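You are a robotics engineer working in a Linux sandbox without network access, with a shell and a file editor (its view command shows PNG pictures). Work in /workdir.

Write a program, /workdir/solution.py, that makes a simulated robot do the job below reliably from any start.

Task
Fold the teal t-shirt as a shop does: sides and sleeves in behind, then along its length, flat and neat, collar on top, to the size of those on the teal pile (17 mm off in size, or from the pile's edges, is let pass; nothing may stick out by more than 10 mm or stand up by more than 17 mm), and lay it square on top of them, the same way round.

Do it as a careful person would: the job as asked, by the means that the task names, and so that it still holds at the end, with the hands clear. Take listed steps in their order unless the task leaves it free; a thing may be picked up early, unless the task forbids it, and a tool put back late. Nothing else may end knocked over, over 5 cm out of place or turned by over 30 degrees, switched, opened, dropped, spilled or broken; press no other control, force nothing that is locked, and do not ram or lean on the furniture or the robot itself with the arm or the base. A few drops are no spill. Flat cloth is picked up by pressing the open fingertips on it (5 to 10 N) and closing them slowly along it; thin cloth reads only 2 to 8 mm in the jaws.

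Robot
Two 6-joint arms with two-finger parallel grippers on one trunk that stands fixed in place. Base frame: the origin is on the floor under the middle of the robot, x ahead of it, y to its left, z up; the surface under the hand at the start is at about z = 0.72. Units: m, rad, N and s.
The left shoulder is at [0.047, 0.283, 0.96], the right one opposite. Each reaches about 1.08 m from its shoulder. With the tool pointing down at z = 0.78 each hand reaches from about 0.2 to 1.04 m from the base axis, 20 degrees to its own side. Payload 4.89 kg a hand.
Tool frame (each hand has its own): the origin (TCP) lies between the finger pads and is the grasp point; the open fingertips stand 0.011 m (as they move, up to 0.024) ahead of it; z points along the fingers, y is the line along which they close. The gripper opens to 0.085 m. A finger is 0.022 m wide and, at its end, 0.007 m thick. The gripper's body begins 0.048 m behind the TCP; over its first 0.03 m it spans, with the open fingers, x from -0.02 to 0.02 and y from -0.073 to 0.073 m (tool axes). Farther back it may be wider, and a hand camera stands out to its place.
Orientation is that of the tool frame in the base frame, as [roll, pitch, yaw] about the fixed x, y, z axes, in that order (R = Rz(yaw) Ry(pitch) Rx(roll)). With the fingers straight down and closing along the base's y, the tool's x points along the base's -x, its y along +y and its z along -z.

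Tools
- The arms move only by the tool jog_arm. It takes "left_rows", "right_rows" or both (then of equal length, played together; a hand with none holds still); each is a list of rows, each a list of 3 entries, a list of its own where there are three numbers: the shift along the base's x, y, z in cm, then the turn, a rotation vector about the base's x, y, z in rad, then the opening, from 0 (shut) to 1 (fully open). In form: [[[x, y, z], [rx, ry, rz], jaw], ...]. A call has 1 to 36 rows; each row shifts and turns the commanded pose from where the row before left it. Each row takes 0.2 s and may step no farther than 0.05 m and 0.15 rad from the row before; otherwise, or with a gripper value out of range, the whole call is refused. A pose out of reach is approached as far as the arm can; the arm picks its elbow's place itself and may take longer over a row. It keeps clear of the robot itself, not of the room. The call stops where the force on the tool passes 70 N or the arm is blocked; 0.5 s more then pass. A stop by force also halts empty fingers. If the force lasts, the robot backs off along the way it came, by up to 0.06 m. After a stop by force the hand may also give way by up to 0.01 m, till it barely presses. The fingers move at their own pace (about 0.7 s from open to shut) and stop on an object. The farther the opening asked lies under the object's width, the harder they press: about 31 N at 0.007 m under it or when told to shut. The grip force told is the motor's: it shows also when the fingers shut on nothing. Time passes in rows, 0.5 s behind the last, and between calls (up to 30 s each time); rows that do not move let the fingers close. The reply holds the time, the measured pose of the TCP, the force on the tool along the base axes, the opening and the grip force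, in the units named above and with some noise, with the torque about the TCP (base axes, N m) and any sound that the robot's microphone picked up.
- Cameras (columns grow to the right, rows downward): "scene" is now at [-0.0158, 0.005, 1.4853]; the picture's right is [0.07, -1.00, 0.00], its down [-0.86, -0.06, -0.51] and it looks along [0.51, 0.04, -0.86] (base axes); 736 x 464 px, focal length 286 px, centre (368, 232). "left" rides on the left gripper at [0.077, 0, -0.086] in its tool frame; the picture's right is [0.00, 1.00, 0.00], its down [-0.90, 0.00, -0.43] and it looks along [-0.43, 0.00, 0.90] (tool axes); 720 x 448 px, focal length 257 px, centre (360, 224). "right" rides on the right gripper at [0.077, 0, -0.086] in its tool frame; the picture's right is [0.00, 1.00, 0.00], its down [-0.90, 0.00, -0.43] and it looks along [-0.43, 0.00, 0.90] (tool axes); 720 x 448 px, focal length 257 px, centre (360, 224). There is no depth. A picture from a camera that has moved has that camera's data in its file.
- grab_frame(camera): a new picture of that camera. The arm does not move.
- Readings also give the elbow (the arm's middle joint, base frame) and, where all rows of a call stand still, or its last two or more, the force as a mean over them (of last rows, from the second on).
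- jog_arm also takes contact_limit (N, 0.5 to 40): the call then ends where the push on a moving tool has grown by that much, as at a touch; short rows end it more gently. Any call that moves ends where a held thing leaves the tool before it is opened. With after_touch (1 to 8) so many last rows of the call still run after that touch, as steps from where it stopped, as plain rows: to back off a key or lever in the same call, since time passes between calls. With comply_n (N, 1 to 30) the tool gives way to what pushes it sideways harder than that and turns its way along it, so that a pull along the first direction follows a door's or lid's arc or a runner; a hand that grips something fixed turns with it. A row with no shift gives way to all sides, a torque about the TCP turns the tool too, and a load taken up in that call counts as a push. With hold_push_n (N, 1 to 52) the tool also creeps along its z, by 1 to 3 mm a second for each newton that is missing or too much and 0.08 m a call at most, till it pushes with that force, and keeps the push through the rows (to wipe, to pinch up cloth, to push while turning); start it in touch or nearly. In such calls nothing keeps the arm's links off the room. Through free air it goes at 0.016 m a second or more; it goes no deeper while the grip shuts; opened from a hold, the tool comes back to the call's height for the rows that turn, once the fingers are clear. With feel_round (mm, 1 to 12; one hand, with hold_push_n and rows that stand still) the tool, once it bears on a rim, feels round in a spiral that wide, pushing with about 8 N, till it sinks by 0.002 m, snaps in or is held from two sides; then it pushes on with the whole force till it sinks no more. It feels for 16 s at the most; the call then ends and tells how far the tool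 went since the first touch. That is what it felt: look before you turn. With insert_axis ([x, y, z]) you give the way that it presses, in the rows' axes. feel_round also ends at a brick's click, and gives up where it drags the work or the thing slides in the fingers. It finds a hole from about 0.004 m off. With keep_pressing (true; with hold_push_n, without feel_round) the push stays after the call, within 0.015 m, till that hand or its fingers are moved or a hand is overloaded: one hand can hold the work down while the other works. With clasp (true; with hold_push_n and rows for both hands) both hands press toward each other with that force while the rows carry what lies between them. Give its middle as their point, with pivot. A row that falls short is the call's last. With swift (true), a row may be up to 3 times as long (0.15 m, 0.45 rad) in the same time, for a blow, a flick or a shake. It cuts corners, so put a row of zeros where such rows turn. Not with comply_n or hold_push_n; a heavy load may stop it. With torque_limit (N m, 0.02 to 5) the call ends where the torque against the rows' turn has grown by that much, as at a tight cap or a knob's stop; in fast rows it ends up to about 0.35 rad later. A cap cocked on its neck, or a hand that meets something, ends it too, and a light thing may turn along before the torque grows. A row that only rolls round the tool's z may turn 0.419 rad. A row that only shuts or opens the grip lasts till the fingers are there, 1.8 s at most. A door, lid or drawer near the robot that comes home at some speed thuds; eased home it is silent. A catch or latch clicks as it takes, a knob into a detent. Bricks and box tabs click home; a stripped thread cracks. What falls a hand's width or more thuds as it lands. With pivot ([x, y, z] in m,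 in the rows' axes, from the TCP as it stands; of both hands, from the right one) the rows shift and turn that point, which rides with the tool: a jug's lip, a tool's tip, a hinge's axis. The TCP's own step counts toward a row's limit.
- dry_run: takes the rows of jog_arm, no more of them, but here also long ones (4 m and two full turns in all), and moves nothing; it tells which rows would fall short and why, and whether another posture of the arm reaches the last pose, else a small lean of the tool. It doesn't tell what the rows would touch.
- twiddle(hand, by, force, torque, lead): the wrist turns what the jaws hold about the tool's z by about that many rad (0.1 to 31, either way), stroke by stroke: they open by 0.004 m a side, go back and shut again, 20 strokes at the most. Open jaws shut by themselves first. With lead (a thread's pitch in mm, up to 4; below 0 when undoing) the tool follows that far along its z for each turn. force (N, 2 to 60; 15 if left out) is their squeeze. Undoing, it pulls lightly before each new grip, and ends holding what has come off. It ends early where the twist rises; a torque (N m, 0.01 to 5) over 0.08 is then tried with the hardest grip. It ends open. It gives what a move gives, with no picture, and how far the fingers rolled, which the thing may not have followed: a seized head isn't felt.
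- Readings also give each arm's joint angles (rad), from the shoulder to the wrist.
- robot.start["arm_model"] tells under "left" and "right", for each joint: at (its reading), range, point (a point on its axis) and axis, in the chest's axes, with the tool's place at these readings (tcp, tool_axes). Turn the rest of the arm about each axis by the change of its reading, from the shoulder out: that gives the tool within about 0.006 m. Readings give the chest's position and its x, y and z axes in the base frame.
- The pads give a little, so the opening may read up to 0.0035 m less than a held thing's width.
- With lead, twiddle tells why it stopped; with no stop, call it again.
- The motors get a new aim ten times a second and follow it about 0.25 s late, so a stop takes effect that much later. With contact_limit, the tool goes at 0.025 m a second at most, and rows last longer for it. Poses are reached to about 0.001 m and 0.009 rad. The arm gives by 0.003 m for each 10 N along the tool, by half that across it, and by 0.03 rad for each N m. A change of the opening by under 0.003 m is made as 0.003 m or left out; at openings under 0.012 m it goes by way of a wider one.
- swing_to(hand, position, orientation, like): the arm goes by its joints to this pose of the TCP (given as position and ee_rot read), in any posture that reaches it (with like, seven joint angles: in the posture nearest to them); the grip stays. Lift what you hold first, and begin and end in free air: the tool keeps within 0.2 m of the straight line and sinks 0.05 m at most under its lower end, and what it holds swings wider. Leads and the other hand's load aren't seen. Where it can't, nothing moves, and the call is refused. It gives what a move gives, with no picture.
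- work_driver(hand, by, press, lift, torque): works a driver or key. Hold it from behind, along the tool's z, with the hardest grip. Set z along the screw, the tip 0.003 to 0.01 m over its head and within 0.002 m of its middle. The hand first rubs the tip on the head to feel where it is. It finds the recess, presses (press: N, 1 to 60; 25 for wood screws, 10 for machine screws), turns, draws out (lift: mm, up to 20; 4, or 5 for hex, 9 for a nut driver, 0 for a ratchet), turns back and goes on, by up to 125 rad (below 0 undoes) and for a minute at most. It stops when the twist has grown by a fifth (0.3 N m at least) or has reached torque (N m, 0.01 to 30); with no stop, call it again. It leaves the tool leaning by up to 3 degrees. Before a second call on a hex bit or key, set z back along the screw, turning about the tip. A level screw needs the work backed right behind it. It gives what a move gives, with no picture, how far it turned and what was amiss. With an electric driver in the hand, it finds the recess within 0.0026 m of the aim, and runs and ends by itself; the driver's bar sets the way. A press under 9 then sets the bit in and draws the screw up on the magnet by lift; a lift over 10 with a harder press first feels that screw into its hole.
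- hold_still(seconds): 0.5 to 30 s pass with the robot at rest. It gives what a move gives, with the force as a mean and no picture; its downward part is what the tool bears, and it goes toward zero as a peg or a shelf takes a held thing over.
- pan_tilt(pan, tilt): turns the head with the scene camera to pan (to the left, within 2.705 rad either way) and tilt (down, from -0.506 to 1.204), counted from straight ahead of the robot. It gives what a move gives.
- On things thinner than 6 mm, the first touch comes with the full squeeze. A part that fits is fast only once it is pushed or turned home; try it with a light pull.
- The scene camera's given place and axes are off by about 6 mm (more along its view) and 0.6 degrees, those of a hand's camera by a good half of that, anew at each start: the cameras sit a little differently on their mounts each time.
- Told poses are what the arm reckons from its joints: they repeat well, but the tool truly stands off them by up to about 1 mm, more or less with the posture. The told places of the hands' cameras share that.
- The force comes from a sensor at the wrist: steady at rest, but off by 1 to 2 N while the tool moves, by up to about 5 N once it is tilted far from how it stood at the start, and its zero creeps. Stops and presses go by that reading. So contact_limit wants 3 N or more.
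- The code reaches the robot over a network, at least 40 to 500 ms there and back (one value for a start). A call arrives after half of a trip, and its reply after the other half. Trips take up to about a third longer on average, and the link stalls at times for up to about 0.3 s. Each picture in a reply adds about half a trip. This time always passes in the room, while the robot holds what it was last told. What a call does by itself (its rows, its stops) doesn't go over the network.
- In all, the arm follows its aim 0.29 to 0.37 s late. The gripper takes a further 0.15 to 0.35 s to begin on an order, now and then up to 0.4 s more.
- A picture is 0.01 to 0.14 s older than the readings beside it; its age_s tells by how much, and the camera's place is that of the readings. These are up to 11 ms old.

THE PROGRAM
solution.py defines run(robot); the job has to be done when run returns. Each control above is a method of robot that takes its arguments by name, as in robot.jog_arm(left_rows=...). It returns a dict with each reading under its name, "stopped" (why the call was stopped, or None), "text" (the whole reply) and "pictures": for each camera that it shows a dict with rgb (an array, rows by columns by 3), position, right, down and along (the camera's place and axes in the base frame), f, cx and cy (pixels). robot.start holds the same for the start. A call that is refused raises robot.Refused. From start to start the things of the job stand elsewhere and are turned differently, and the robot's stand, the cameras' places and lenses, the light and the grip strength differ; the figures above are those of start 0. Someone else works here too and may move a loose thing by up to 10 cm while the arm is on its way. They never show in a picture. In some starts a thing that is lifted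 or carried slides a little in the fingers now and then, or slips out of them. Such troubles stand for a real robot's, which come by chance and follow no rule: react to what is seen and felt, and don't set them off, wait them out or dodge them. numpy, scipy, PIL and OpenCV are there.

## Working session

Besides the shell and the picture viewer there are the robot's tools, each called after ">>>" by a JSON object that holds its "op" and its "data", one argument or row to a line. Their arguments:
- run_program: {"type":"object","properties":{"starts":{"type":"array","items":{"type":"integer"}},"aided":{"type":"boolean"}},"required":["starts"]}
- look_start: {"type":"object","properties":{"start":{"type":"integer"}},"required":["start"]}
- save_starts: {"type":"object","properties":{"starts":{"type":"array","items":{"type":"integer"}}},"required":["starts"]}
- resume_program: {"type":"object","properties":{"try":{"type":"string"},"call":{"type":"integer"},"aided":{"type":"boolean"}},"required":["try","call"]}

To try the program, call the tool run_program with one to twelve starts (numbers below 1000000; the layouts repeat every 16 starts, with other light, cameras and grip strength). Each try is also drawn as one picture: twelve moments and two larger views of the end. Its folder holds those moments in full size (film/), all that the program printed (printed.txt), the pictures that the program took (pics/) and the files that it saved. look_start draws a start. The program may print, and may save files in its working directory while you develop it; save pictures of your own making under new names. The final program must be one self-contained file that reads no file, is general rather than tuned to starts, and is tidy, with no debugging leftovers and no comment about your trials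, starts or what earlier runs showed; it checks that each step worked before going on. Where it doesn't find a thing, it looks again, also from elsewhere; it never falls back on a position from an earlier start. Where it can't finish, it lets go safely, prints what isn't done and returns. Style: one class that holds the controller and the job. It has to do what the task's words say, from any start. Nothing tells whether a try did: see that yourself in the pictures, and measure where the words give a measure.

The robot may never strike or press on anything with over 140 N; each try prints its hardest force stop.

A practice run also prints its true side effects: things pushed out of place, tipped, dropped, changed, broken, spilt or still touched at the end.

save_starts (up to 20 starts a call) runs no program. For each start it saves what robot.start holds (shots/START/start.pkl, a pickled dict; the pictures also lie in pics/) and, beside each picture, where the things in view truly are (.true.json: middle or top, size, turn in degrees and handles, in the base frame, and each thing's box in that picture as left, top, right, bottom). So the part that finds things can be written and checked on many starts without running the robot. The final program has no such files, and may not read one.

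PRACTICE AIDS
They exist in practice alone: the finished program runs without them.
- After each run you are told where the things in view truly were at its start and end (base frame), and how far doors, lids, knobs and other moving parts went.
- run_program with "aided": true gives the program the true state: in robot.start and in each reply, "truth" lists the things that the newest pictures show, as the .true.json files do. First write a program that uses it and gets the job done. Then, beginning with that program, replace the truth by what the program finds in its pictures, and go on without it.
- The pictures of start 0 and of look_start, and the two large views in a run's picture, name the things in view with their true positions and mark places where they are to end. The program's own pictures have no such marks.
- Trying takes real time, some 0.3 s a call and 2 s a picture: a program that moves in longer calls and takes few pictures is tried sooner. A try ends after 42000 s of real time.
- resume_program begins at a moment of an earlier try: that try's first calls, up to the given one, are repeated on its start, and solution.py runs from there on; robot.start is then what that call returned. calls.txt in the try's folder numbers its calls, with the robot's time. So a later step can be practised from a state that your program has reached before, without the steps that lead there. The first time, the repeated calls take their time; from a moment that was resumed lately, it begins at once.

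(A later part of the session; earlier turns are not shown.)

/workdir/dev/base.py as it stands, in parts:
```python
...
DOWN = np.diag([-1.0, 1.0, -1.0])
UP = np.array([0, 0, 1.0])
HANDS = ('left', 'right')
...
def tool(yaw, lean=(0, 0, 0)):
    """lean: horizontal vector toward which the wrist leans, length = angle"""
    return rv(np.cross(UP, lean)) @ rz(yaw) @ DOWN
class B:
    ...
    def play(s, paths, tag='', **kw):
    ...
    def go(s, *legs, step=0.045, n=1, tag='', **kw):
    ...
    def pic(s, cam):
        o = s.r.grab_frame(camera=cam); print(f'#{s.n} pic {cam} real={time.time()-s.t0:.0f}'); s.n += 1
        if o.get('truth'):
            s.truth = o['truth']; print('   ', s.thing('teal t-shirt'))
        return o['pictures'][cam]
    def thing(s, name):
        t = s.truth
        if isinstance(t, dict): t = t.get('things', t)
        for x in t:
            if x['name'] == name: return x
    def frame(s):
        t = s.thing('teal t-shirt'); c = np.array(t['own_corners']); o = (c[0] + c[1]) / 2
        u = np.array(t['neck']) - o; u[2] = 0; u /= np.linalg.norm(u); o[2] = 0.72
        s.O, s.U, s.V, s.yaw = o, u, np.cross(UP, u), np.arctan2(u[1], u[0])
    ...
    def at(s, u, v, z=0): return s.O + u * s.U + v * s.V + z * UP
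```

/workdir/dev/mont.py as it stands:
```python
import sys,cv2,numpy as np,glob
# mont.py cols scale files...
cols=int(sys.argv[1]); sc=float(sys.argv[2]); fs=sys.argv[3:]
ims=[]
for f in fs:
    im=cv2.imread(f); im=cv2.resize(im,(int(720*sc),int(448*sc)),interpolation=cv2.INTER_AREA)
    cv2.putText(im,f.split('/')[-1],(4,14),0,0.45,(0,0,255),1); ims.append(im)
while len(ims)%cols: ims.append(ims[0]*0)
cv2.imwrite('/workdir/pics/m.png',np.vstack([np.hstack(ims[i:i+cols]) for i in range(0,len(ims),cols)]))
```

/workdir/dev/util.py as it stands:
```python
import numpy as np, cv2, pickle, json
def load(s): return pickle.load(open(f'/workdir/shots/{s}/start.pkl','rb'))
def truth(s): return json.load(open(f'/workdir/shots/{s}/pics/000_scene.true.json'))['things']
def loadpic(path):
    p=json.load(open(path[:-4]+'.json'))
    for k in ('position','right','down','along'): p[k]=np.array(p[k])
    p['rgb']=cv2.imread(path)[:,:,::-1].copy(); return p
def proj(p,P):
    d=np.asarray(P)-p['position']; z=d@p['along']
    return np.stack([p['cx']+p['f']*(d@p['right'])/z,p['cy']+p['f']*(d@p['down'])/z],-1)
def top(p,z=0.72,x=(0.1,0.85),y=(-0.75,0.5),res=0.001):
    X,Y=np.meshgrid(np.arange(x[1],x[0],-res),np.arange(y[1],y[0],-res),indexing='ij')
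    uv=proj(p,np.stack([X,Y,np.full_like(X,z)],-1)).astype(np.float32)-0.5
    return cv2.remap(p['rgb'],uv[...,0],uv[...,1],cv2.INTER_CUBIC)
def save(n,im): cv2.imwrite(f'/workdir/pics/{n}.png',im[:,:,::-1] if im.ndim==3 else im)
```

```bash
cd /workdir && which gcc g++ cc clang; python3 -c "import numba" 2>&1 | tail -1; cat > dev/mk.py <<'EOF'
import sys,pickle,glob
# builds a development solution.py: base + experiment files + a table that tells the practice start
tab={}
for f in glob.glob('/workdir/shots/*/start.pkl'):
    d=pickle.load(open(f,'rb')); tab[int(f.split('/')[-2])]=d['head pan, tilt']
src=''.join(open('/workdir/dev/'+f).read()+'\n' for f in sys.argv[1:])
src+=f"\nTAB={tab}\ndef which(robot):\n    return min(TAB,key=lambda k:np.abs(np.array(TAB[k])-robot.start['head pan, tilt']).sum())\n"
open('/workdir/solution.py','w').write(src)
EOF
cat > dev/lib1.py <<'EOF'
def tip(g): return 0.024 - 0.057 * (1 - np.sqrt(1 - ((g / 2 - 0.006) / 0.057) ** 2))
def tcp(pt, R, g): return np.array(pt) - R[:, 2] * tip(g)
def pinch(s, spec, press=7, rows=6, zc=0.003):
    """spec: hand -> (anchor point (inner finger face), outward dir, gap, R)"""
    mid = {h: a + o * g / 2 for h, (a, o, g, R) in spec.items()}
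    s.go({h: (tcp(mid[h] + 0.10 * UP, R, g), R, g) for h, (a, o, g, R) in spec.items()},
         {h: (tcp(mid[h] + (zc + 0.022) * UP, R, g), R, g) for h, (a, o, g, R) in spec.items()}, tag='over')
    s.go({h: (tcp(mid[h] + zc * UP, R, g), R, g) for h, (a, o, g, R) in spec.items()}, step=0.012, tag='down')
    s.go({h: () for h in spec}, {**{h: (s.p[h] - o * (g / 2 - 0.002), None, 0) for h, (a, o, g, R) in spec.items()}, 'n': rows}, {}, hold_push_n=press, tag='pinch')
def park(s):
    s.go({'left': ((0.55, 0.3, 1.0), DOWN), 'right': ((0.55, -0.3, 1.0), DOWN)}, tag='park')
def side(s, sg, bite=0.03, gap=0.04, lean=0.6, hk=0.8, vf=0.09, uh=0.045, fs=0.7, zr=0.012, pics=True):
    far, near = ('left', 'right') if sg > 0 else ('right', 'left')
    out = sg * s.V
    lo, hi = np.array([0.252, 0.206]), np.array([0.340, 0.259]); e = lo + fs * (hi - lo)
    t = (hi - lo) / np.linalg.norm(hi - lo); n = np.array([-t[1], t[0]])
    so = n[0] * s.U + n[1] * out
    yaw = {near: s.yaw, far: s.yaw + sg * np.arctan2(t[1], t[0])}
    spec = {near: (s.at(uh, sg * (0.167 - bite)), out, gap, tool(yaw[near])),
            far: (s.at(e[0], sg * e[1]) - so * bite, so, gap, tool(yaw[far]))}
    pinch(s, spec)
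    if pics: s.pic(near)
    paths = {}; N = 10; ends = {}
    for h, (a, o, g, R) in spec.items():
        d = (a - s.O) @ out - vf; c = a - d * out; path = []
        om = o - 2 * (o @ out) * out
        for k in range(1, N + 1):
            f = k / N; th = np.pi * f
            y = yaw[h] + f * 2 * (s.yaw - yaw[h])
            Rk = tool(y, om * lean * min(1, f * 1.2))
            pt = c + d * np.cos(th) * out + (hk * d * np.sin(th) + 0.003 + f * (zr - 0.003)) * UP
            path.append((tcp(pt, Rk, 0), Rk, 0))
        paths[h] = path; ends[h] = (pt, Rk, om)
    s.play(paths, tag='fold')
    if pics: s.pic(near); s.pic(far)
    s.go({h: (s.p[h] + 0.006 * UP, None, 0.022) for h in HANDS}, {**{h: (s.p[h] + 0.007 * UP,) for h in HANDS}, 'n': 2},
         {**{h: (s.p[h] + 0.016 * UP + 0.035 * ends[h][2],) for h in HANDS}, 'n': 3},
         {h: (s.p[h] + 0.14 * UP + 0.04 * ends[h][2],) for h in HANDS}, tag='release')
    if pics: s.pic(near); s.pic(far)
    park(s); s.pic('scene')
EOF
cat > dev/e2.py <<'EOF'
def run(robot):
    s = B(robot); s.frame(); k = which(robot); print(k)
    kw = {7: dict(bite=0.03, gap=0.04, lean=0.6), 23: dict(bite=0.022, gap=0.032, lean=0.6), 39: dict(bite=0.03, gap=0.04, lean=0.0), 55: dict(bite=0.04, gap=0.034, lean=0.8)}[k]
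    side(s, 1, **kw)
    print('.\n' * 30)
EOF
python3 dev/mk.py base.py lib1.py e2.py
```

```text
ModuleNotFoundError: No module named 'numba'
which: no gcc in (/usr/local/sbin:/usr/local/bin:/usr/sbin:/usr/bin:/sbin:/bin)
which: no g++ in (/usr/local/sbin:/usr/local/bin:/usr/sbin:/usr/bin:/sbin:/bin)
which: no cc in (/usr/local/sbin:/usr/local/bin:/usr/sbin:/usr/bin:/sbin:/bin)
which: no clang in (/usr/local/sbin:/usr/local/bin:/usr/sbin:/usr/bin:/sbin:/bin)
```

>>> {"op": "run_program", "data": {
  "starts": [7,23,39,55],
  "aided": true
}}

```text
start 7: the program ran to its end; ended at 19 s after 12 calls; force stops 0; side effects: none; picture: runs/005_start7/film.png
truly, at the start (base frame, m): teal t-shirt middle [0.477, 0.01, 0.722], its own corners (two of the hem, then the upper outer ends) [[0.238, -0.146, 0.722], [0.254, 0.187, 0.722], [0.604, 0.256, 0.723], [0.58, -0.248, 0.723]], the middle of its top edge [0.68, 0.0, 0.722], 100% lying open; folded teal t-shirt middle [0.462, -0.446, 0.751], turned -97.0 degrees; folded teal t-shirt middle [0.46, -0.46, 0.73], turned -99.0 degrees
truly, at the end (base frame, m): teal t-shirt middle [0.473, -0.022, 0.724], its own corners (two of the hem, then the upper outer ends) [[0.236, -0.139, 0.722], [0.247, 0.048, 0.739], [0.572, -0.074, 0.731], [0.578, -0.243, 0.722]], the middle of its top edge [0.678, 0.005, 0.722], 77% lying open; folded teal t-shirt middle [0.462, -0.446, 0.751], turned -97.0 degrees; folded teal t-shirt middle [0.46, -0.46, 0.73], turned -99.0 degrees
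pen': 1.0, 'neck': [0.678, 0.005, 0.722]}
#5 fold t=11.2 real=177 stop=None pics=[]
      left [0.565, -0.0442, 0.7502] F [0.5, 0.9, 1.6] gap 0.0036 23.6
      right [0.2915, 0.0468, 0.7489] F [-1.6, 0.3, 0.7] gap 0.0036 24.3
#6 pic right real=188
    {'name': 'teal t-shirt', 'centre': [0.474, -0.021, 0.725], 'corners': [[0.696, 0.059, 0.722], [0.25, 0.111, 0.722], [0.236, -0.139, 0.722], [0.578, -0.243, 0.722]], 'top_z': 0.749, 'own_corners': [[0.236, -0.139, 0.722], [0.257, 0.077, 0.742], [0.586, -0.054, 0.737], [0.578, -0.243, 0.722]], 'lies_open': 0.77, 'neck': [0.678, 0.005, 0.722]}
#7 pic left real=204
    {'name': 'teal t-shirt', 'centre': [0.474, -0.021, 0.725], 'corners': [[0.696, 0.059, 0.722], [0.25, 0.111, 0.722], [0.236, -0.139, 0.722], [0.578, -0.243, 0.722]], 'top_z': 0.749, 'own_corners': [[0.236, -0.139, 0.722], [0.257, 0.077, 0.742], [0.585, -0.054, 0.737], [0.578, -0.243, 0.722]], 'lies_open': 0.77, 'neck': [0.678, 0.005, 0.722]}
#8 release t=14.7 real=269 stop=None pics=[]
      left [0.5424, -0.0774, 0.8888] F [0.7, 1.5, -0.8] gap 0.0216 0.1
      right [0.2885, 0.0068, 0.8879] F [-1.0, 0.4, -0.8] gap 0.0216 0.0
#9 pic right real=270
    {'name': 'teal t-shirt', 'centre': [0.473, -0.022, 0.724], 'corners': [[0.696, 0.059, 0.722], [0.25, 0.112, 0.733], [0.236, -0.139, 0.722], [0.578, -0.243, 0.722]], 'top_z': 0.74, 'own_corners': [[0.236, -0.139, 0.722], [0.247, 0.048, 0.739], [0.572, -0.074, 0.731], [0.578, -0.243, 0.722]], 'lies_open': 0.77, 'neck': [0.678, 0.005, 0.722]}
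#10 pic left real=271
    {'name': 'teal t-shirt', 'centre': [0.473, -0.022, 0.724], 'corners': [[0.696, 0.059, 0.722], [0.25, 0.112, 0.733], [0.236, -0.139, 0.722], [0.578, -0.243, 0.722]], 'top_z': 0.74, 'own_corners': [[0.236, -0.139, 0.722], [0.247, 0.048, 0.739], [0.572, -0.074, 0.731], [0.578, -0.243, 0.722]], 'lies_open': 0.77, 'neck': [0.678, 0.005, 0.722]}
#11 park t=18.4 real=273 stop=None pics=[]
      left [0.5508, 0.2996, 1.0004] F [0.0, -0.6, 0.4] gap 0.0216 0.1
      right [0.5514, -0.3, 1.0006] F [-0.2, 0.6, -0.6] gap 0.0216 0.0
#12 pic scene real=273
    {'name': 'teal t-shirt', 'centre': [0.473, -0.022, 0.724], 'corners': [[0.696, 0.059, 0.722], [0.25, 0.112, 0.733], [0.236, -0.139, 0.722], [0.578, -0.243, 0.722]], 'top_z': 0.74, 'own_corners': [[0.236, -0.139, 0.722], [0.247, 0.048, 0.739], [0.572, -0.074, 0.731], [0.578, -0.243, 0.722]], 'lies_open': 0.77, 'neck': [0.678, 0.005, 0.722]}
.
.
.
.
.
.
.
.
.
.
.
.
.
.
.
.
.
.
.
.
.
.
.
.
.
.
.
.
.
.

start 23: the program ran to its end; ended at 22 s after 12 calls; force stops 0; side effects: none; picture: runs/005_start23/film.png
truly, at the start (base frame, m): teal t-shirt middle [0.477, 0.01, 0.722], its own corners (two of the hem, then the upper outer ends) [[0.238, -0.146, 0.722], [0.254, 0.187, 0.722], [0.604, 0.256, 0.723], [0.58, -0.248, 0.723]], the middle of its top edge [0.68, 0.0, 0.722], 100% lying open; folded teal t-shirt middle [0.462, -0.446, 0.751], turned -97.0 degrees; folded teal t-shirt middle [0.46, -0.46, 0.73], turned -99.0 degrees
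truly, at the end (base frame, m): teal t-shirt middle [0.475, -0.018, 0.724], its own corners (two of the hem, then the upper outer ends) [[0.237, -0.14, 0.722], [0.301, 0.17, 0.726], [0.571, -0.069, 0.733], [0.579, -0.243, 0.722]], the middle of its top edge [0.678, 0.004, 0.722], 80% lying open; folded teal t-shirt middle [0.462, -0.446, 0.751], turned -97.0 degrees; folded teal t-shirt middle [0.46, -0.46, 0.73], turned -99.0 degrees
0.244, 0.723]], 'lies_open': 1.0, 'neck': [0.678, 0.004, 0.722]}
#5 fold t=12.2 real=154 stop=None pics=[]
      left [0.5607, -0.0508, 0.7486] F [1.1, 1.8, 1.3] gap 0.0015 27.8
      right [0.2921, 0.0391, 0.7491] F [-2.0, 1.6, -0.1] gap 0.0 14.5
#6 pic right real=162
    {'name': 'teal t-shirt', 'centre': [0.475, -0.018, 0.725], 'corners': [[0.696, 0.058, 0.722], [0.301, 0.17, 0.727], [0.237, -0.14, 0.722], [0.569, -0.25, 0.723]], 'top_z': 0.75, 'own_corners': [[0.237, -0.14, 0.722], [0.301, 0.17, 0.727], [0.585, -0.046, 0.734], [0.579, -0.243, 0.722]], 'lies_open': 0.8, 'neck': [0.678, 0.004, 0.722]}
#7 pic left real=174
    {'name': 'teal t-shirt', 'centre': [0.475, -0.018, 0.725], 'corners': [[0.696, 0.058, 0.722], [0.301, 0.17, 0.727], [0.237, -0.14, 0.722], [0.569, -0.25, 0.723]], 'top_z': 0.75, 'own_corners': [[0.237, -0.14, 0.722], [0.301, 0.17, 0.727], [0.585, -0.046, 0.735], [0.579, -0.243, 0.722]], 'lies_open': 0.8, 'neck': [0.678, 0.004, 0.722]}
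#8 release t=16.7 real=217 stop=None pics=[]
      left [0.5383, -0.0839, 0.8895] F [1.6, 2.2, 0.4] gap 0.0215 0.0
      right [0.2896, -0.0016, 0.8888] F [-1.5, 1.7, -0.3] gap 0.0218 0.0
#9 pic right real=218
    {'name': 'teal t-shirt', 'centre': [0.475, -0.018, 0.724], 'corners': [[0.696, 0.058, 0.722], [0.301, 0.17, 0.726], [0.237, -0.14, 0.722], [0.569, -0.25, 0.723]], 'top_z': 0.746, 'own_corners': [[0.237, -0.14, 0.722], [0.301, 0.17, 0.726], [0.571, -0.069, 0.733], [0.579, -0.243, 0.722]], 'lies_open': 0.8, 'neck': [0.678, 0.004, 0.722]}
#10 pic left real=219
    {'name': 'teal t-shirt', 'centre': [0.475, -0.018, 0.724], 'corners': [[0.696, 0.058, 0.722], [0.301, 0.17, 0.726], [0.237, -0.14, 0.722], [0.569, -0.25, 0.723]], 'top_z': 0.746, 'own_corners': [[0.237, -0.14, 0.722], [0.301, 0.17, 0.726], [0.571, -0.069, 0.733], [0.579, -0.243, 0.722]], 'lies_open': 0.8, 'neck': [0.678, 0.004, 0.722]}
#11 park t=21.4 real=221 stop=None pics=[]
      left [0.5509, 0.3003, 1.0003] F [-0.2, 0.1, 0.0] gap 0.0215 0.0
      right [0.5499, -0.2997, 0.9999] F [0.8, 0.7, -0.1] gap 0.0218 0.1
#12 pic scene real=222
    {'name': 'teal t-shirt', 'centre': [0.475, -0.018, 0.724], 'corners': [[0.696, 0.058, 0.722], [0.301, 0.17, 0.726], [0.237, -0.14, 0.722], [0.569, -0.25, 0.723]], 'top_z': 0.746, 'own_corners': [[0.237, -0.14, 0.722], [0.301, 0.17, 0.726], [0.571, -0.069, 0.733], [0.579, -0.243, 0.722]], 'lies_open': 0.8, 'neck': [0.678, 0.004, 0.722]}
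.
.
.
.
.
.
.
.
.
.
.
.
.
.
.
.
.
.
.
.
.
.
.
.
.
.
.
.
.
.

start 39: the program ran to its end; ended at 17 s after 12 calls; force stops 0; side effects: none; picture: runs/005_start39/film.png
truly, at the start (base frame, m): teal t-shirt middle [0.477, 0.01, 0.722], its own corners (two of the hem, then the upper outer ends) [[0.238, -0.146, 0.722], [0.254, 0.187, 0.722], [0.604, 0.256, 0.723], [0.58, -0.248, 0.723]], the middle of its top edge [0.68, 0.0, 0.722], 100% lying open; folded teal t-shirt middle [0.462, -0.446, 0.751], turned -97.0 degrees; folded teal t-shirt middle [0.46, -0.46, 0.73], turned -99.0 degrees
truly, at the end (base frame, m): teal t-shirt middle [0.473, -0.023, 0.724], its own corners (two of the hem, then the upper outer ends) [[0.237, -0.139, 0.722], [0.248, 0.041, 0.737], [0.569, -0.072, 0.739], [0.579, -0.242, 0.722]], the middle of its top edge [0.677, 0.006, 0.722], 77% lying open; folded teal t-shirt middle [0.462, -0.446, 0.751], turned -97.0 degrees; folded teal t-shirt middle [0.46, -0.46, 0.73], turned -99.0 degrees
pen': 1.0, 'neck': [0.679, 0.006, 0.722]}
#5 fold t=10.8 real=176 stop=None pics=[]
      left [0.5729, -0.0334, 0.7539] F [0.4, -0.2, 1.2] gap 0.0036 27.5
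      right [0.2924, 0.0599, 0.7524] F [0.4, -0.7, 2.2] gap 0.0036 27.8
#6 pic right real=180
    {'name': 'teal t-shirt', 'centre': [0.474, -0.022, 0.725], 'corners': [[0.695, 0.06, 0.722], [0.249, 0.106, 0.722], [0.237, -0.139, 0.722], [0.579, -0.242, 0.722]], 'top_z': 0.748, 'own_corners': [[0.237, -0.139, 0.722], [0.26, 0.082, 0.737], [0.593, -0.039, 0.73], [0.579, -0.242, 0.722]], 'lies_open': 0.77, 'neck': [0.677, 0.006, 0.722]}
#7 pic left real=188
    {'name': 'teal t-shirt', 'centre': [0.474, -0.022, 0.725], 'corners': [[0.695, 0.06, 0.722], [0.249, 0.106, 0.722], [0.237, -0.139, 0.722], [0.579, -0.242, 0.722]], 'top_z': 0.748, 'own_corners': [[0.237, -0.139, 0.722], [0.26, 0.082, 0.737], [0.593, -0.039, 0.73], [0.579, -0.242, 0.722]], 'lies_open': 0.77, 'neck': [0.677, 0.006, 0.722]}
#8 release t=13.6 real=261 stop=None pics=[]
      left [0.5501, -0.0658, 0.8932] F [0.1, 0.2, 0.1] gap 0.0217 0.1
      right [0.2897, 0.0201, 0.8921] F [0.2, 0.0, -0.6] gap 0.0217 0.0
#9 pic right real=262
    {'name': 'teal t-shirt', 'centre': [0.473, -0.023, 0.724], 'corners': [[0.695, 0.06, 0.722], [0.249, 0.109, 0.733], [0.237, -0.139, 0.722], [0.579, -0.242, 0.722]], 'top_z': 0.742, 'own_corners': [[0.237, -0.139, 0.722], [0.248, 0.041, 0.737], [0.569, -0.072, 0.739], [0.579, -0.242, 0.722]], 'lies_open': 0.77, 'neck': [0.677, 0.006, 0.722]}
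#10 pic left real=266
    {'name': 'teal t-shirt', 'centre': [0.473, -0.023, 0.724], 'corners': [[0.695, 0.06, 0.722], [0.249, 0.109, 0.733], [0.237, -0.139, 0.722], [0.579, -0.242, 0.722]], 'top_z': 0.742, 'own_corners': [[0.237, -0.139, 0.722], [0.248, 0.041, 0.737], [0.569, -0.072, 0.739], [0.579, -0.242, 0.722]], 'lies_open': 0.77, 'neck': [0.677, 0.006, 0.722]}
#11 park t=16.8 real=269 stop=None pics=[]
      left [0.5502, 0.2995, 1.0006] F [0.3, -0.2, 0.2] gap 0.0217 0.1
      right [0.5504, -0.3002, 0.9998] F [0.1, 0.3, 0.3] gap 0.0217 0.1
#12 pic scene real=269
    {'name': 'teal t-shirt', 'centre': [0.473, -0.023, 0.724], 'corners': [[0.695, 0.06, 0.722], [0.249, 0.109, 0.733], [0.237, -0.139, 0.722], [0.579, -0.242, 0.722]], 'top_z': 0.742, 'own_corners': [[0.237, -0.139, 0.722], [0.248, 0.041, 0.737], [0.569, -0.072, 0.739], [0.579, -0.242, 0.722]], 'lies_open': 0.77, 'neck': [0.677, 0.006, 0.722]}
.
.
.
.
.
.
.
.
.
.
.
.
.
.
.
.
.
.
.
.
.
.
.
.
.
.
.
.
.
.

start 55: the program ran to its end; ended at 21 s after 12 calls; force stops 0; side effects: none; picture: runs/005_start55/film.png
truly, at the start (base frame, m): teal t-shirt middle [0.477, 0.01, 0.722], its own corners (two of the hem, then the upper outer ends) [[0.238, -0.146, 0.722], [0.254, 0.187, 0.722], [0.604, 0.256, 0.723], [0.58, -0.248, 0.723]], the middle of its top edge [0.68, 0.0, 0.722], 100% lying open; folded teal t-shirt middle [0.462, -0.446, 0.751], turned -97.0 degrees; folded teal t-shirt middle [0.46, -0.46, 0.73], turned -99.0 degrees
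truly, at the end (base frame, m): teal t-shirt middle [0.474, -0.021, 0.725], its own corners (two of the hem, then the upper outer ends) [[0.236, -0.139, 0.722], [0.249, 0.04, 0.74], [0.595, -0.049, 0.735], [0.579, -0.243, 0.722]], the middle of its top edge [0.677, 0.005, 0.722], 77% lying open; folded teal t-shirt middle [0.462, -0.446, 0.751], turned -97.0 degrees; folded teal t-shirt middle [0.46, -0.46, 0.73], turned -99.0 degrees
en': 1.0, 'neck': [0.677, 0.005, 0.722]}
#5 fold t=11.6 real=200 stop=None pics=[]
      left [0.568, -0.0385, 0.7462] F [1.0, 1.0, 2.7] gap 0.0044 4.7
      right [0.292, 0.0526, 0.7464] F [-1.0, -2.2, 1.1] gap 0.0036 27.1
#6 pic right real=220
    {'name': 'teal t-shirt', 'centre': [0.475, -0.02, 0.725], 'corners': [[0.681, 0.078, 0.724], [0.25, 0.108, 0.722], [0.236, -0.139, 0.722], [0.579, -0.243, 0.722]], 'top_z': 0.753, 'own_corners': [[0.236, -0.139, 0.722], [0.255, 0.087, 0.741], [0.603, -0.039, 0.734], [0.579, -0.243, 0.722]], 'lies_open': 0.77, 'neck': [0.677, 0.005, 0.722]}
#7 pic left real=255
    {'name': 'teal t-shirt', 'centre': [0.475, -0.02, 0.725], 'corners': [[0.681, 0.078, 0.724], [0.25, 0.108, 0.722], [0.236, -0.139, 0.722], [0.579, -0.243, 0.722]], 'top_z': 0.753, 'own_corners': [[0.236, -0.139, 0.722], [0.255, 0.087, 0.741], [0.603, -0.039, 0.734], [0.579, -0.243, 0.722]], 'lies_open': 0.77, 'neck': [0.677, 0.005, 0.722]}
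#8 release t=15.6 real=299 stop=None pics=[]
      left [0.5459, -0.0715, 0.8861] F [1.0, 0.7, 0.1] gap 0.0224 0.1
      right [0.2894, 0.0123, 0.886] F [-0.9, -1.5, 0.2] gap 0.0224 0.1
#9 pic right real=300
    {'name': 'teal t-shirt', 'centre': [0.474, -0.021, 0.725], 'corners': [[0.681, 0.078, 0.724], [0.249, 0.106, 0.722], [0.236, -0.139, 0.722], [0.579, -0.243, 0.722]], 'top_z': 0.745, 'own_corners': [[0.236, -0.139, 0.722], [0.249, 0.04, 0.74], [0.595, -0.049, 0.735], [0.579, -0.243, 0.722]], 'lies_open': 0.77, 'neck': [0.677, 0.005, 0.722]}
#10 pic left real=301
    {'name': 'teal t-shirt', 'centre': [0.474, -0.021, 0.725], 'corners': [[0.681, 0.078, 0.724], [0.249, 0.106, 0.722], [0.236, -0.139, 0.722], [0.579, -0.243, 0.722]], 'top_z': 0.745, 'own_corners': [[0.236, -0.139, 0.722], [0.249, 0.04, 0.74], [0.595, -0.049, 0.735], [0.579, -0.243, 0.722]], 'lies_open': 0.77, 'neck': [0.677, 0.005, 0.722]}
#11 park t=20.0 real=303 stop=None pics=[]
      left [0.5502, 0.3003, 0.9997] F [-0.2, -0.2, -0.1] gap 0.0224 0.0
      right [0.5512, -0.2985, 0.9998] F [-0.3, -0.7, -0.6] gap 0.0224 0.0
#12 pic scene real=303
    {'name': 'teal t-shirt', 'centre': [0.474, -0.021, 0.725], 'corners': [[0.681, 0.078, 0.724], [0.249, 0.106, 0.722], [0.236, -0.139, 0.722], [0.579, -0.243, 0.722]], 'top_z': 0.745, 'own_corners': [[0.236, -0.139, 0.722], [0.249, 0.04, 0.74], [0.595, -0.049, 0.735], [0.579, -0.243, 0.722]], 'lies_open': 0.77, 'neck': [0.677, 0.005, 0.722]}
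.
.
.
.
.
.
.
.
.
.
.
.
.
.
.
.
.
.
.
.
.
.
.
.
.
.
.
.
.
.
```

```bash
cd /workdir; ls runs; for d in runs/00[4-7]*; do echo $d; grep -v "^\." $d/printed.txt | grep -v "'name'" | cut -c1-110 | grep -A2 -E "down|pinch|fold|park" | grep -v "^--"; done
```

```text
002_start15
003_start7
005_start23
005_start39
005_start55
005_start7
runs/005_start23
#2 down t=5.5 real=10 stop=None pics=[]
      left [0.5744, 0.2435, 0.7463] F [0.0, 0.6, 0.7] gap 0.0318 0.1
      right [0.2988, 0.1797, 0.7465] F [0.3, 0.4, 0.5] gap 0.0314 0.0
#3 pinch t=8.2 real=55 stop=None pics=[]
      left [0.5806, 0.2313, 0.746] F [-0.3, 2.7, 8.0] gap 0.0015 28.7
      right [0.2983, 0.1668, 0.7457] F [0.1, 3.1, 6.4] gap 0.0 14.1
#5 fold t=12.2 real=154 stop=None pics=[]
      left [0.5607, -0.0508, 0.7486] F [1.1, 1.8, 1.3] gap 0.0015 27.8
      right [0.2921, 0.0391, 0.7491] F [-2.0, 1.6, -0.1] gap 0.0 14.5
#11 park t=21.4 real=221 stop=None pics=[]
      left [0.5509, 0.3003, 1.0003] F [-0.2, 0.1, 0.0] gap 0.0215 0.0
      right [0.5499, -0.2997, 0.9999] F [0.8, 0.7, -0.1] gap 0.0218 0.1
runs/005_start39
#2 down t=5.0 real=8 stop=None pics=[]
      left [0.5753, 0.2391, 0.7455] F [0.1, 0.2, 0.9] gap 0.0395 0.1
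      right [0.2996, 0.175, 0.7458] F [-0.5, 0.0, 0.8] gap 0.0405 0.1
#3 pinch t=7.9 real=71 stop=None pics=[]
      left [0.5836, 0.2244, 0.7459] F [-0.5, 1.8, 6.2] gap 0.0036 27.8
      right [0.2995, 0.158, 0.7467] F [0.2, 0.4, 5.9] gap 0.0036 27.4
#5 fold t=10.8 real=176 stop=None pics=[]
      left [0.5729, -0.0334, 0.7539] F [0.4, -0.2, 1.2] gap 0.0036 27.5
      right [0.2924, 0.0599, 0.7524] F [0.4, -0.7, 2.2] gap 0.0036 27.8
#11 park t=16.8 real=269 stop=None pics=[]
      left [0.5502, 0.2995, 1.0006] F [0.3, -0.2, 0.2] gap 0.0217 0.1
      right [0.5504, -0.3002, 0.9998] F [0.1, 0.3, 0.3] gap 0.0217 0.1
runs/005_start55
#2 down t=5.5 real=10 stop=None pics=[]
      left [0.5817, 0.2283, 0.7464] F [-0.2, 0.6, 0.6] gap 0.0335 0.1
      right [0.2978, 0.1621, 0.7464] F [-0.5, -0.7, 0.8] gap 0.0335 0.3
#3 pinch t=8.1 real=66 stop=None pics=[]
      left [0.5894, 0.2157, 0.7466] F [-1.7, 2.0, 7.2] gap 0.0047 5.9
      right [0.2977, 0.1482, 0.7464] F [-0.2, 1.3, 7.4] gap 0.0036 27.2
#5 fold t=11.6 real=200 stop=None pics=[]
      left [0.568, -0.0385, 0.7462] F [1.0, 1.0, 2.7] gap 0.0044 4.7
      right [0.292, 0.0526, 0.7464] F [-1.0, -2.2, 1.1] gap 0.0036 27.1
#11 park t=20.0 real=303 stop=None pics=[]
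      left [0.5502, 0.3003, 0.9997] F [-0.2, -0.2, -0.1] gap 0.0224 0.0
      right [0.5512, -0.2985, 0.9998] F [-0.3, -0.7, -0.6] gap 0.0224 0.0
runs/005_start7
#2 down t=5.4 real=9 stop=None pics=[]
      left [0.5752, 0.2393, 0.7454] F [-0.5, -0.1, 1.2] gap 0.0396 0.1
      right [0.2985, 0.1754, 0.7454] F [-0.5, -0.8, 0.3] gap 0.0404 0.1
#3 pinch t=7.9 real=55 stop=None pics=[]
      left [0.5841, 0.2245, 0.7462] F [-2.6, 2.2, 7.7] gap 0.004 24.2
      right [0.2983, 0.1581, 0.746] F [-0.6, 1.7, 6.3] gap 0.0053 3.0
#5 fold t=11.2 real=177 stop=None pics=[]
      left [0.565, -0.0442, 0.7502] F [0.5, 0.9, 1.6] gap 0.0036 23.6
      right [0.2915, 0.0468, 0.7489] F [-1.6, 0.3, 0.7] gap 0.0036 24.3
#11 park t=18.4 real=273 stop=None pics=[]
      left [0.5508, 0.2996, 1.0004] F [0.0, -0.6, 0.4] gap 0.0216 0.1
      right [0.5514, -0.3, 1.0006] F [-0.2, 0.6, -0.6] gap 0.0216 0.0
```

```bash
cd /workdir; ls runs/005_start7/pics/*.png | tr '\n' ' '; fs=""; for s in 7 23 39 55; do fs="$fs $(ls runs/005_start$s/pics/*.png | tail -n 6 | sed -n '1p;2p;4p;5p')"; done; python3 dev/mont.py 4 0.66 $fs
cd dev; python3 -c "
from util import *
import glob
save('t',np.hstack([top(loadpic(sorted(glob.glob(f'/workdir/runs/005_start{s}/pics/*scene.png'))[-1]),x=(0.2,0.75),y=(-0.28,0.18)) for s in (7,23,39,55)]))
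"
```

```text
runs/005_start7/pics/000_left.png runs/005_start7/pics/000_right.png runs/005_start7/pics/000_scene.png runs/005_start7/pics/005_right.png runs/005_start7/pics/008_right.png runs/005_start7/pics/009_left.png runs/005_start7/pics/011_right.png runs/005_start7/pics/012_left.png runs/005_start7/pics/015_scene.png 
```

View /workdir/pics/m.png

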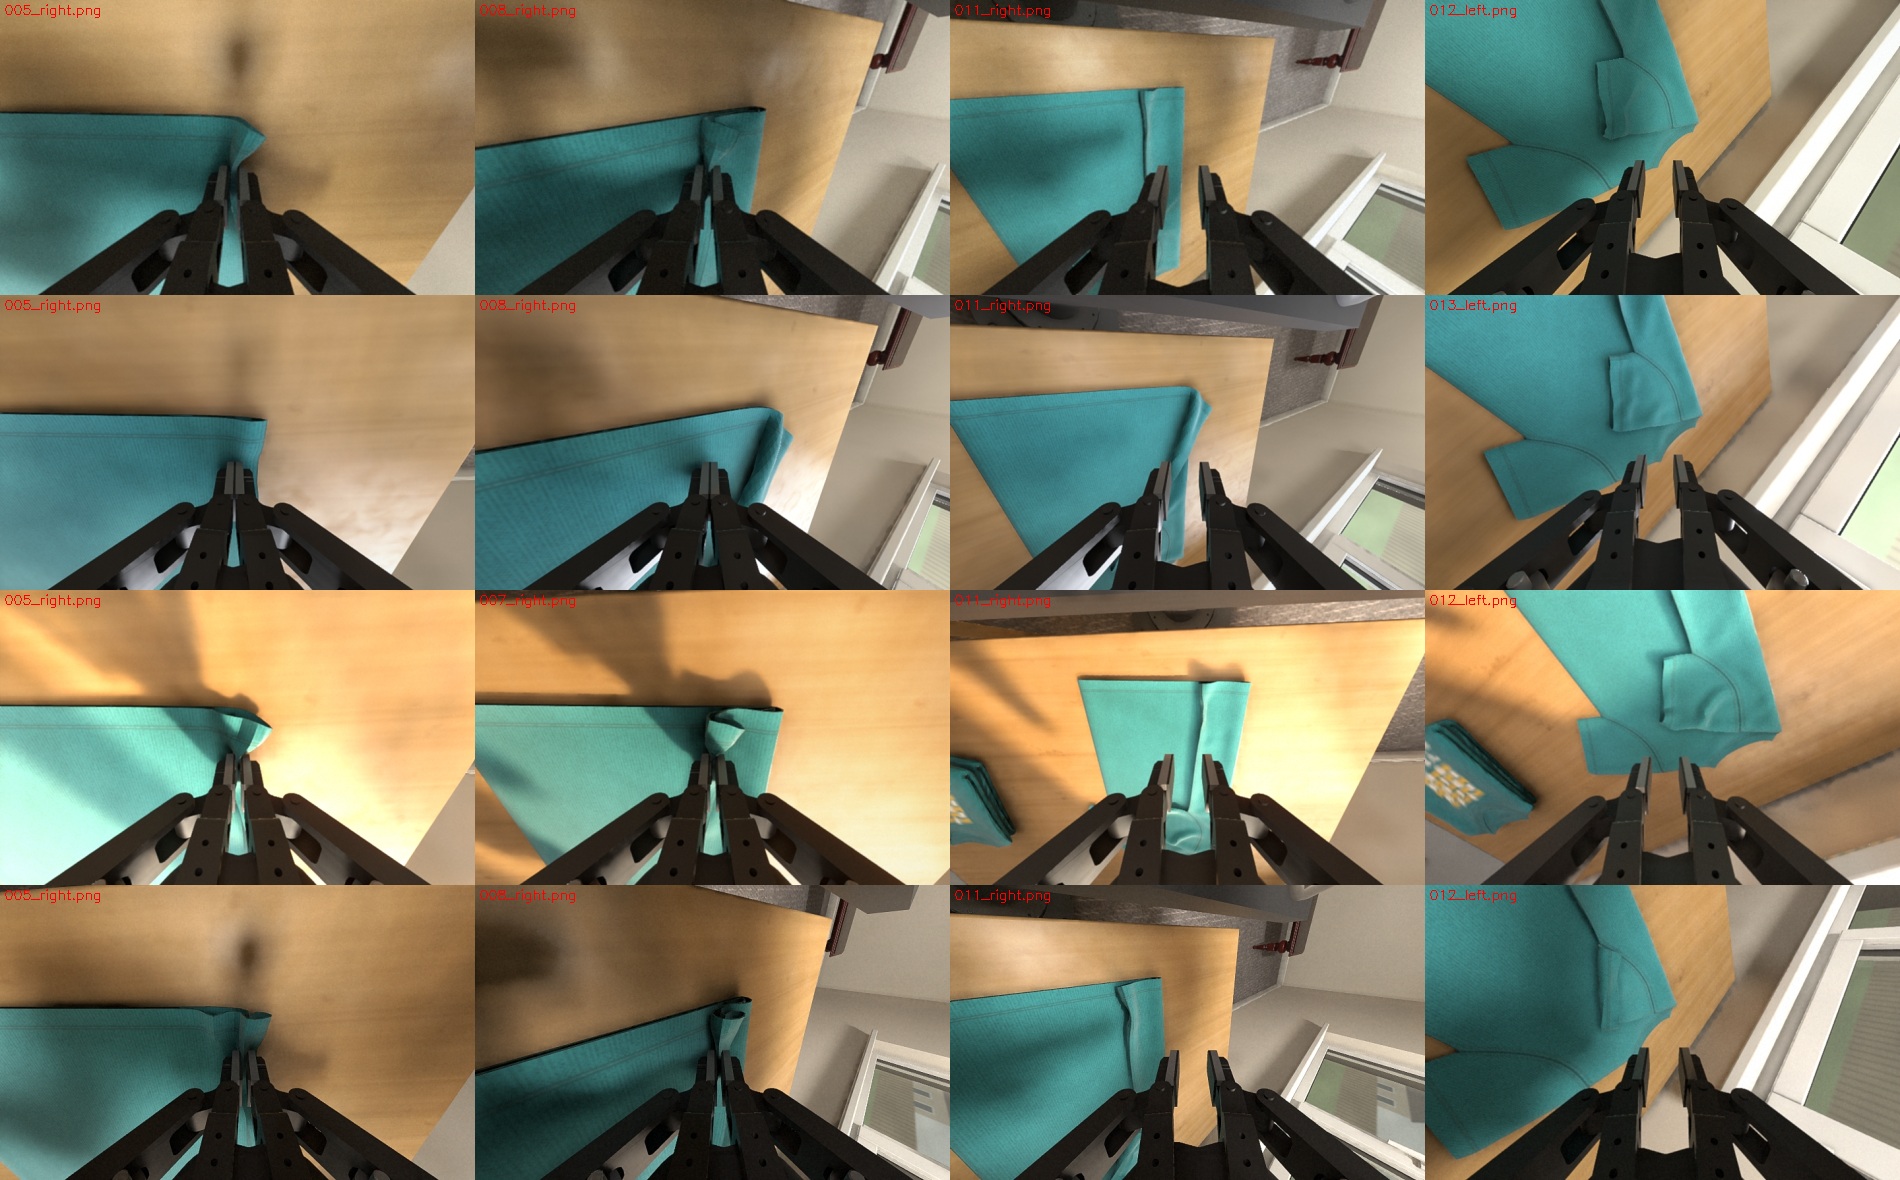

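View /workdir/pics/t.png

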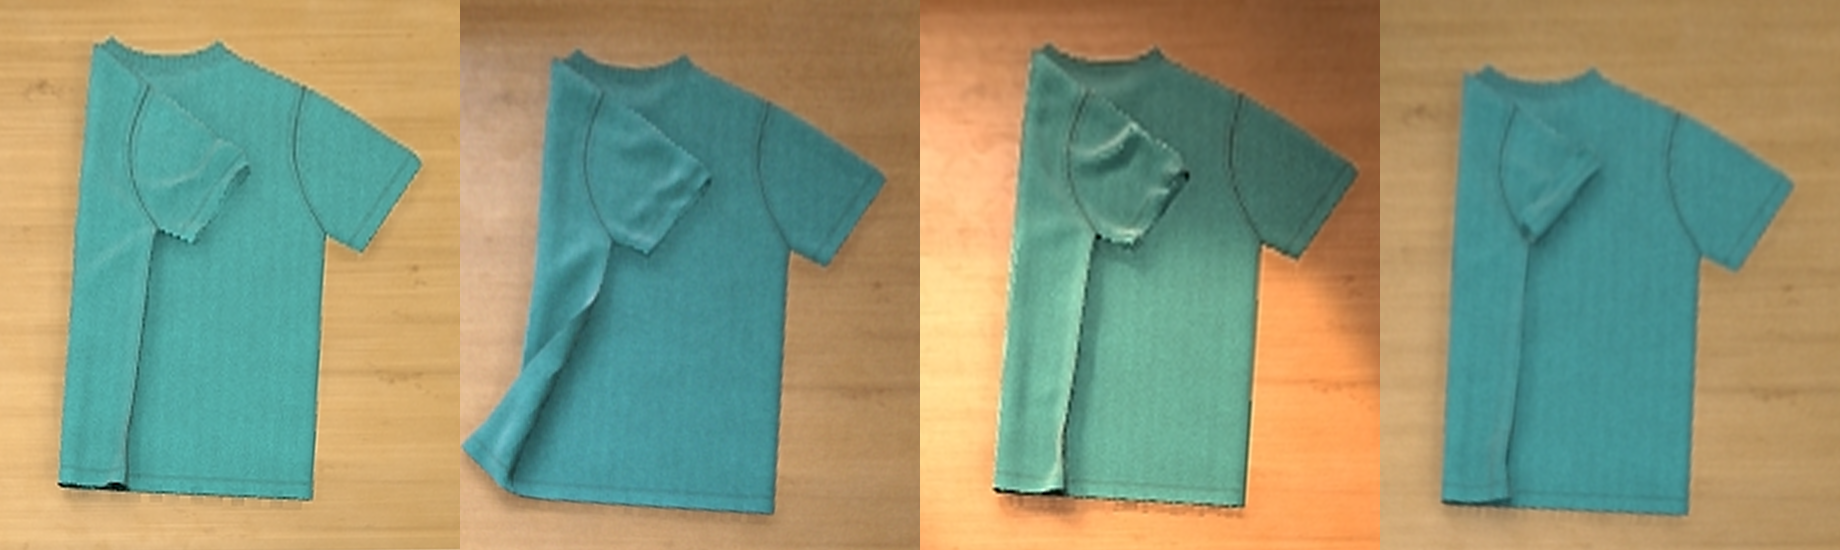

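```bash
cd /workdir && cat > dev/e3.py <<'EOF'
import pickle
def run(robot):
    s = B(robot); s.frame(); k = which(robot); print(k)
    out = {'start': robot.start, 'views': []}
    c = s.at(0.23, 0)
    def grab(tag, *cams):
        for cam in cams:
            o = robot.grab_frame(camera=cam); out['views'].append((tag, cam, o))
    for dx, dy, z, yaw in ((-0.03, 0.16, 0.36, 0.3), (0.0, 0.14, 0.20, 1.57), (0.04, 0.15, 0.32, 2.8)):
        s.go({'left': (c + (dx, dy, z), tool(-yaw)), 'right': (c + (dx, -dy, z), tool(yaw))}); grab('cal', 'left', 'right')
    s.go({'left': (None, tool(-1.4)), 'right': (None, tool(1.4))}, {'left': ((0.5, 0.42, 1.05), tool(0)), 'right': ((0.42, -0.6, 1.05), tool(0))}); grab('park', 'scene')
    s.truth = out['views'][-1][2]['truth']
    p = np.array(s.thing('folded teal t-shirt')['centre'])
    for d in ((0.0, 0.0, 0.2), (0.02, 0.12, 0.2), (0.03, 0, 0.3)):
        s.go({'right': (p + d, tool(0))}); grab('pile', 'right')
    s.go({'right': (p + (0, 0.05, 0.18), tool(1.57))}); grab('pile', 'right')
    out['truth'] = s.truth
    pickle.dump(out, open('survey.pkl', 'wb'))
    print(' ' * 3500)
EOF
python3 dev/mk.py base.py lib1.py e3.py
```

```text
(no output)
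```

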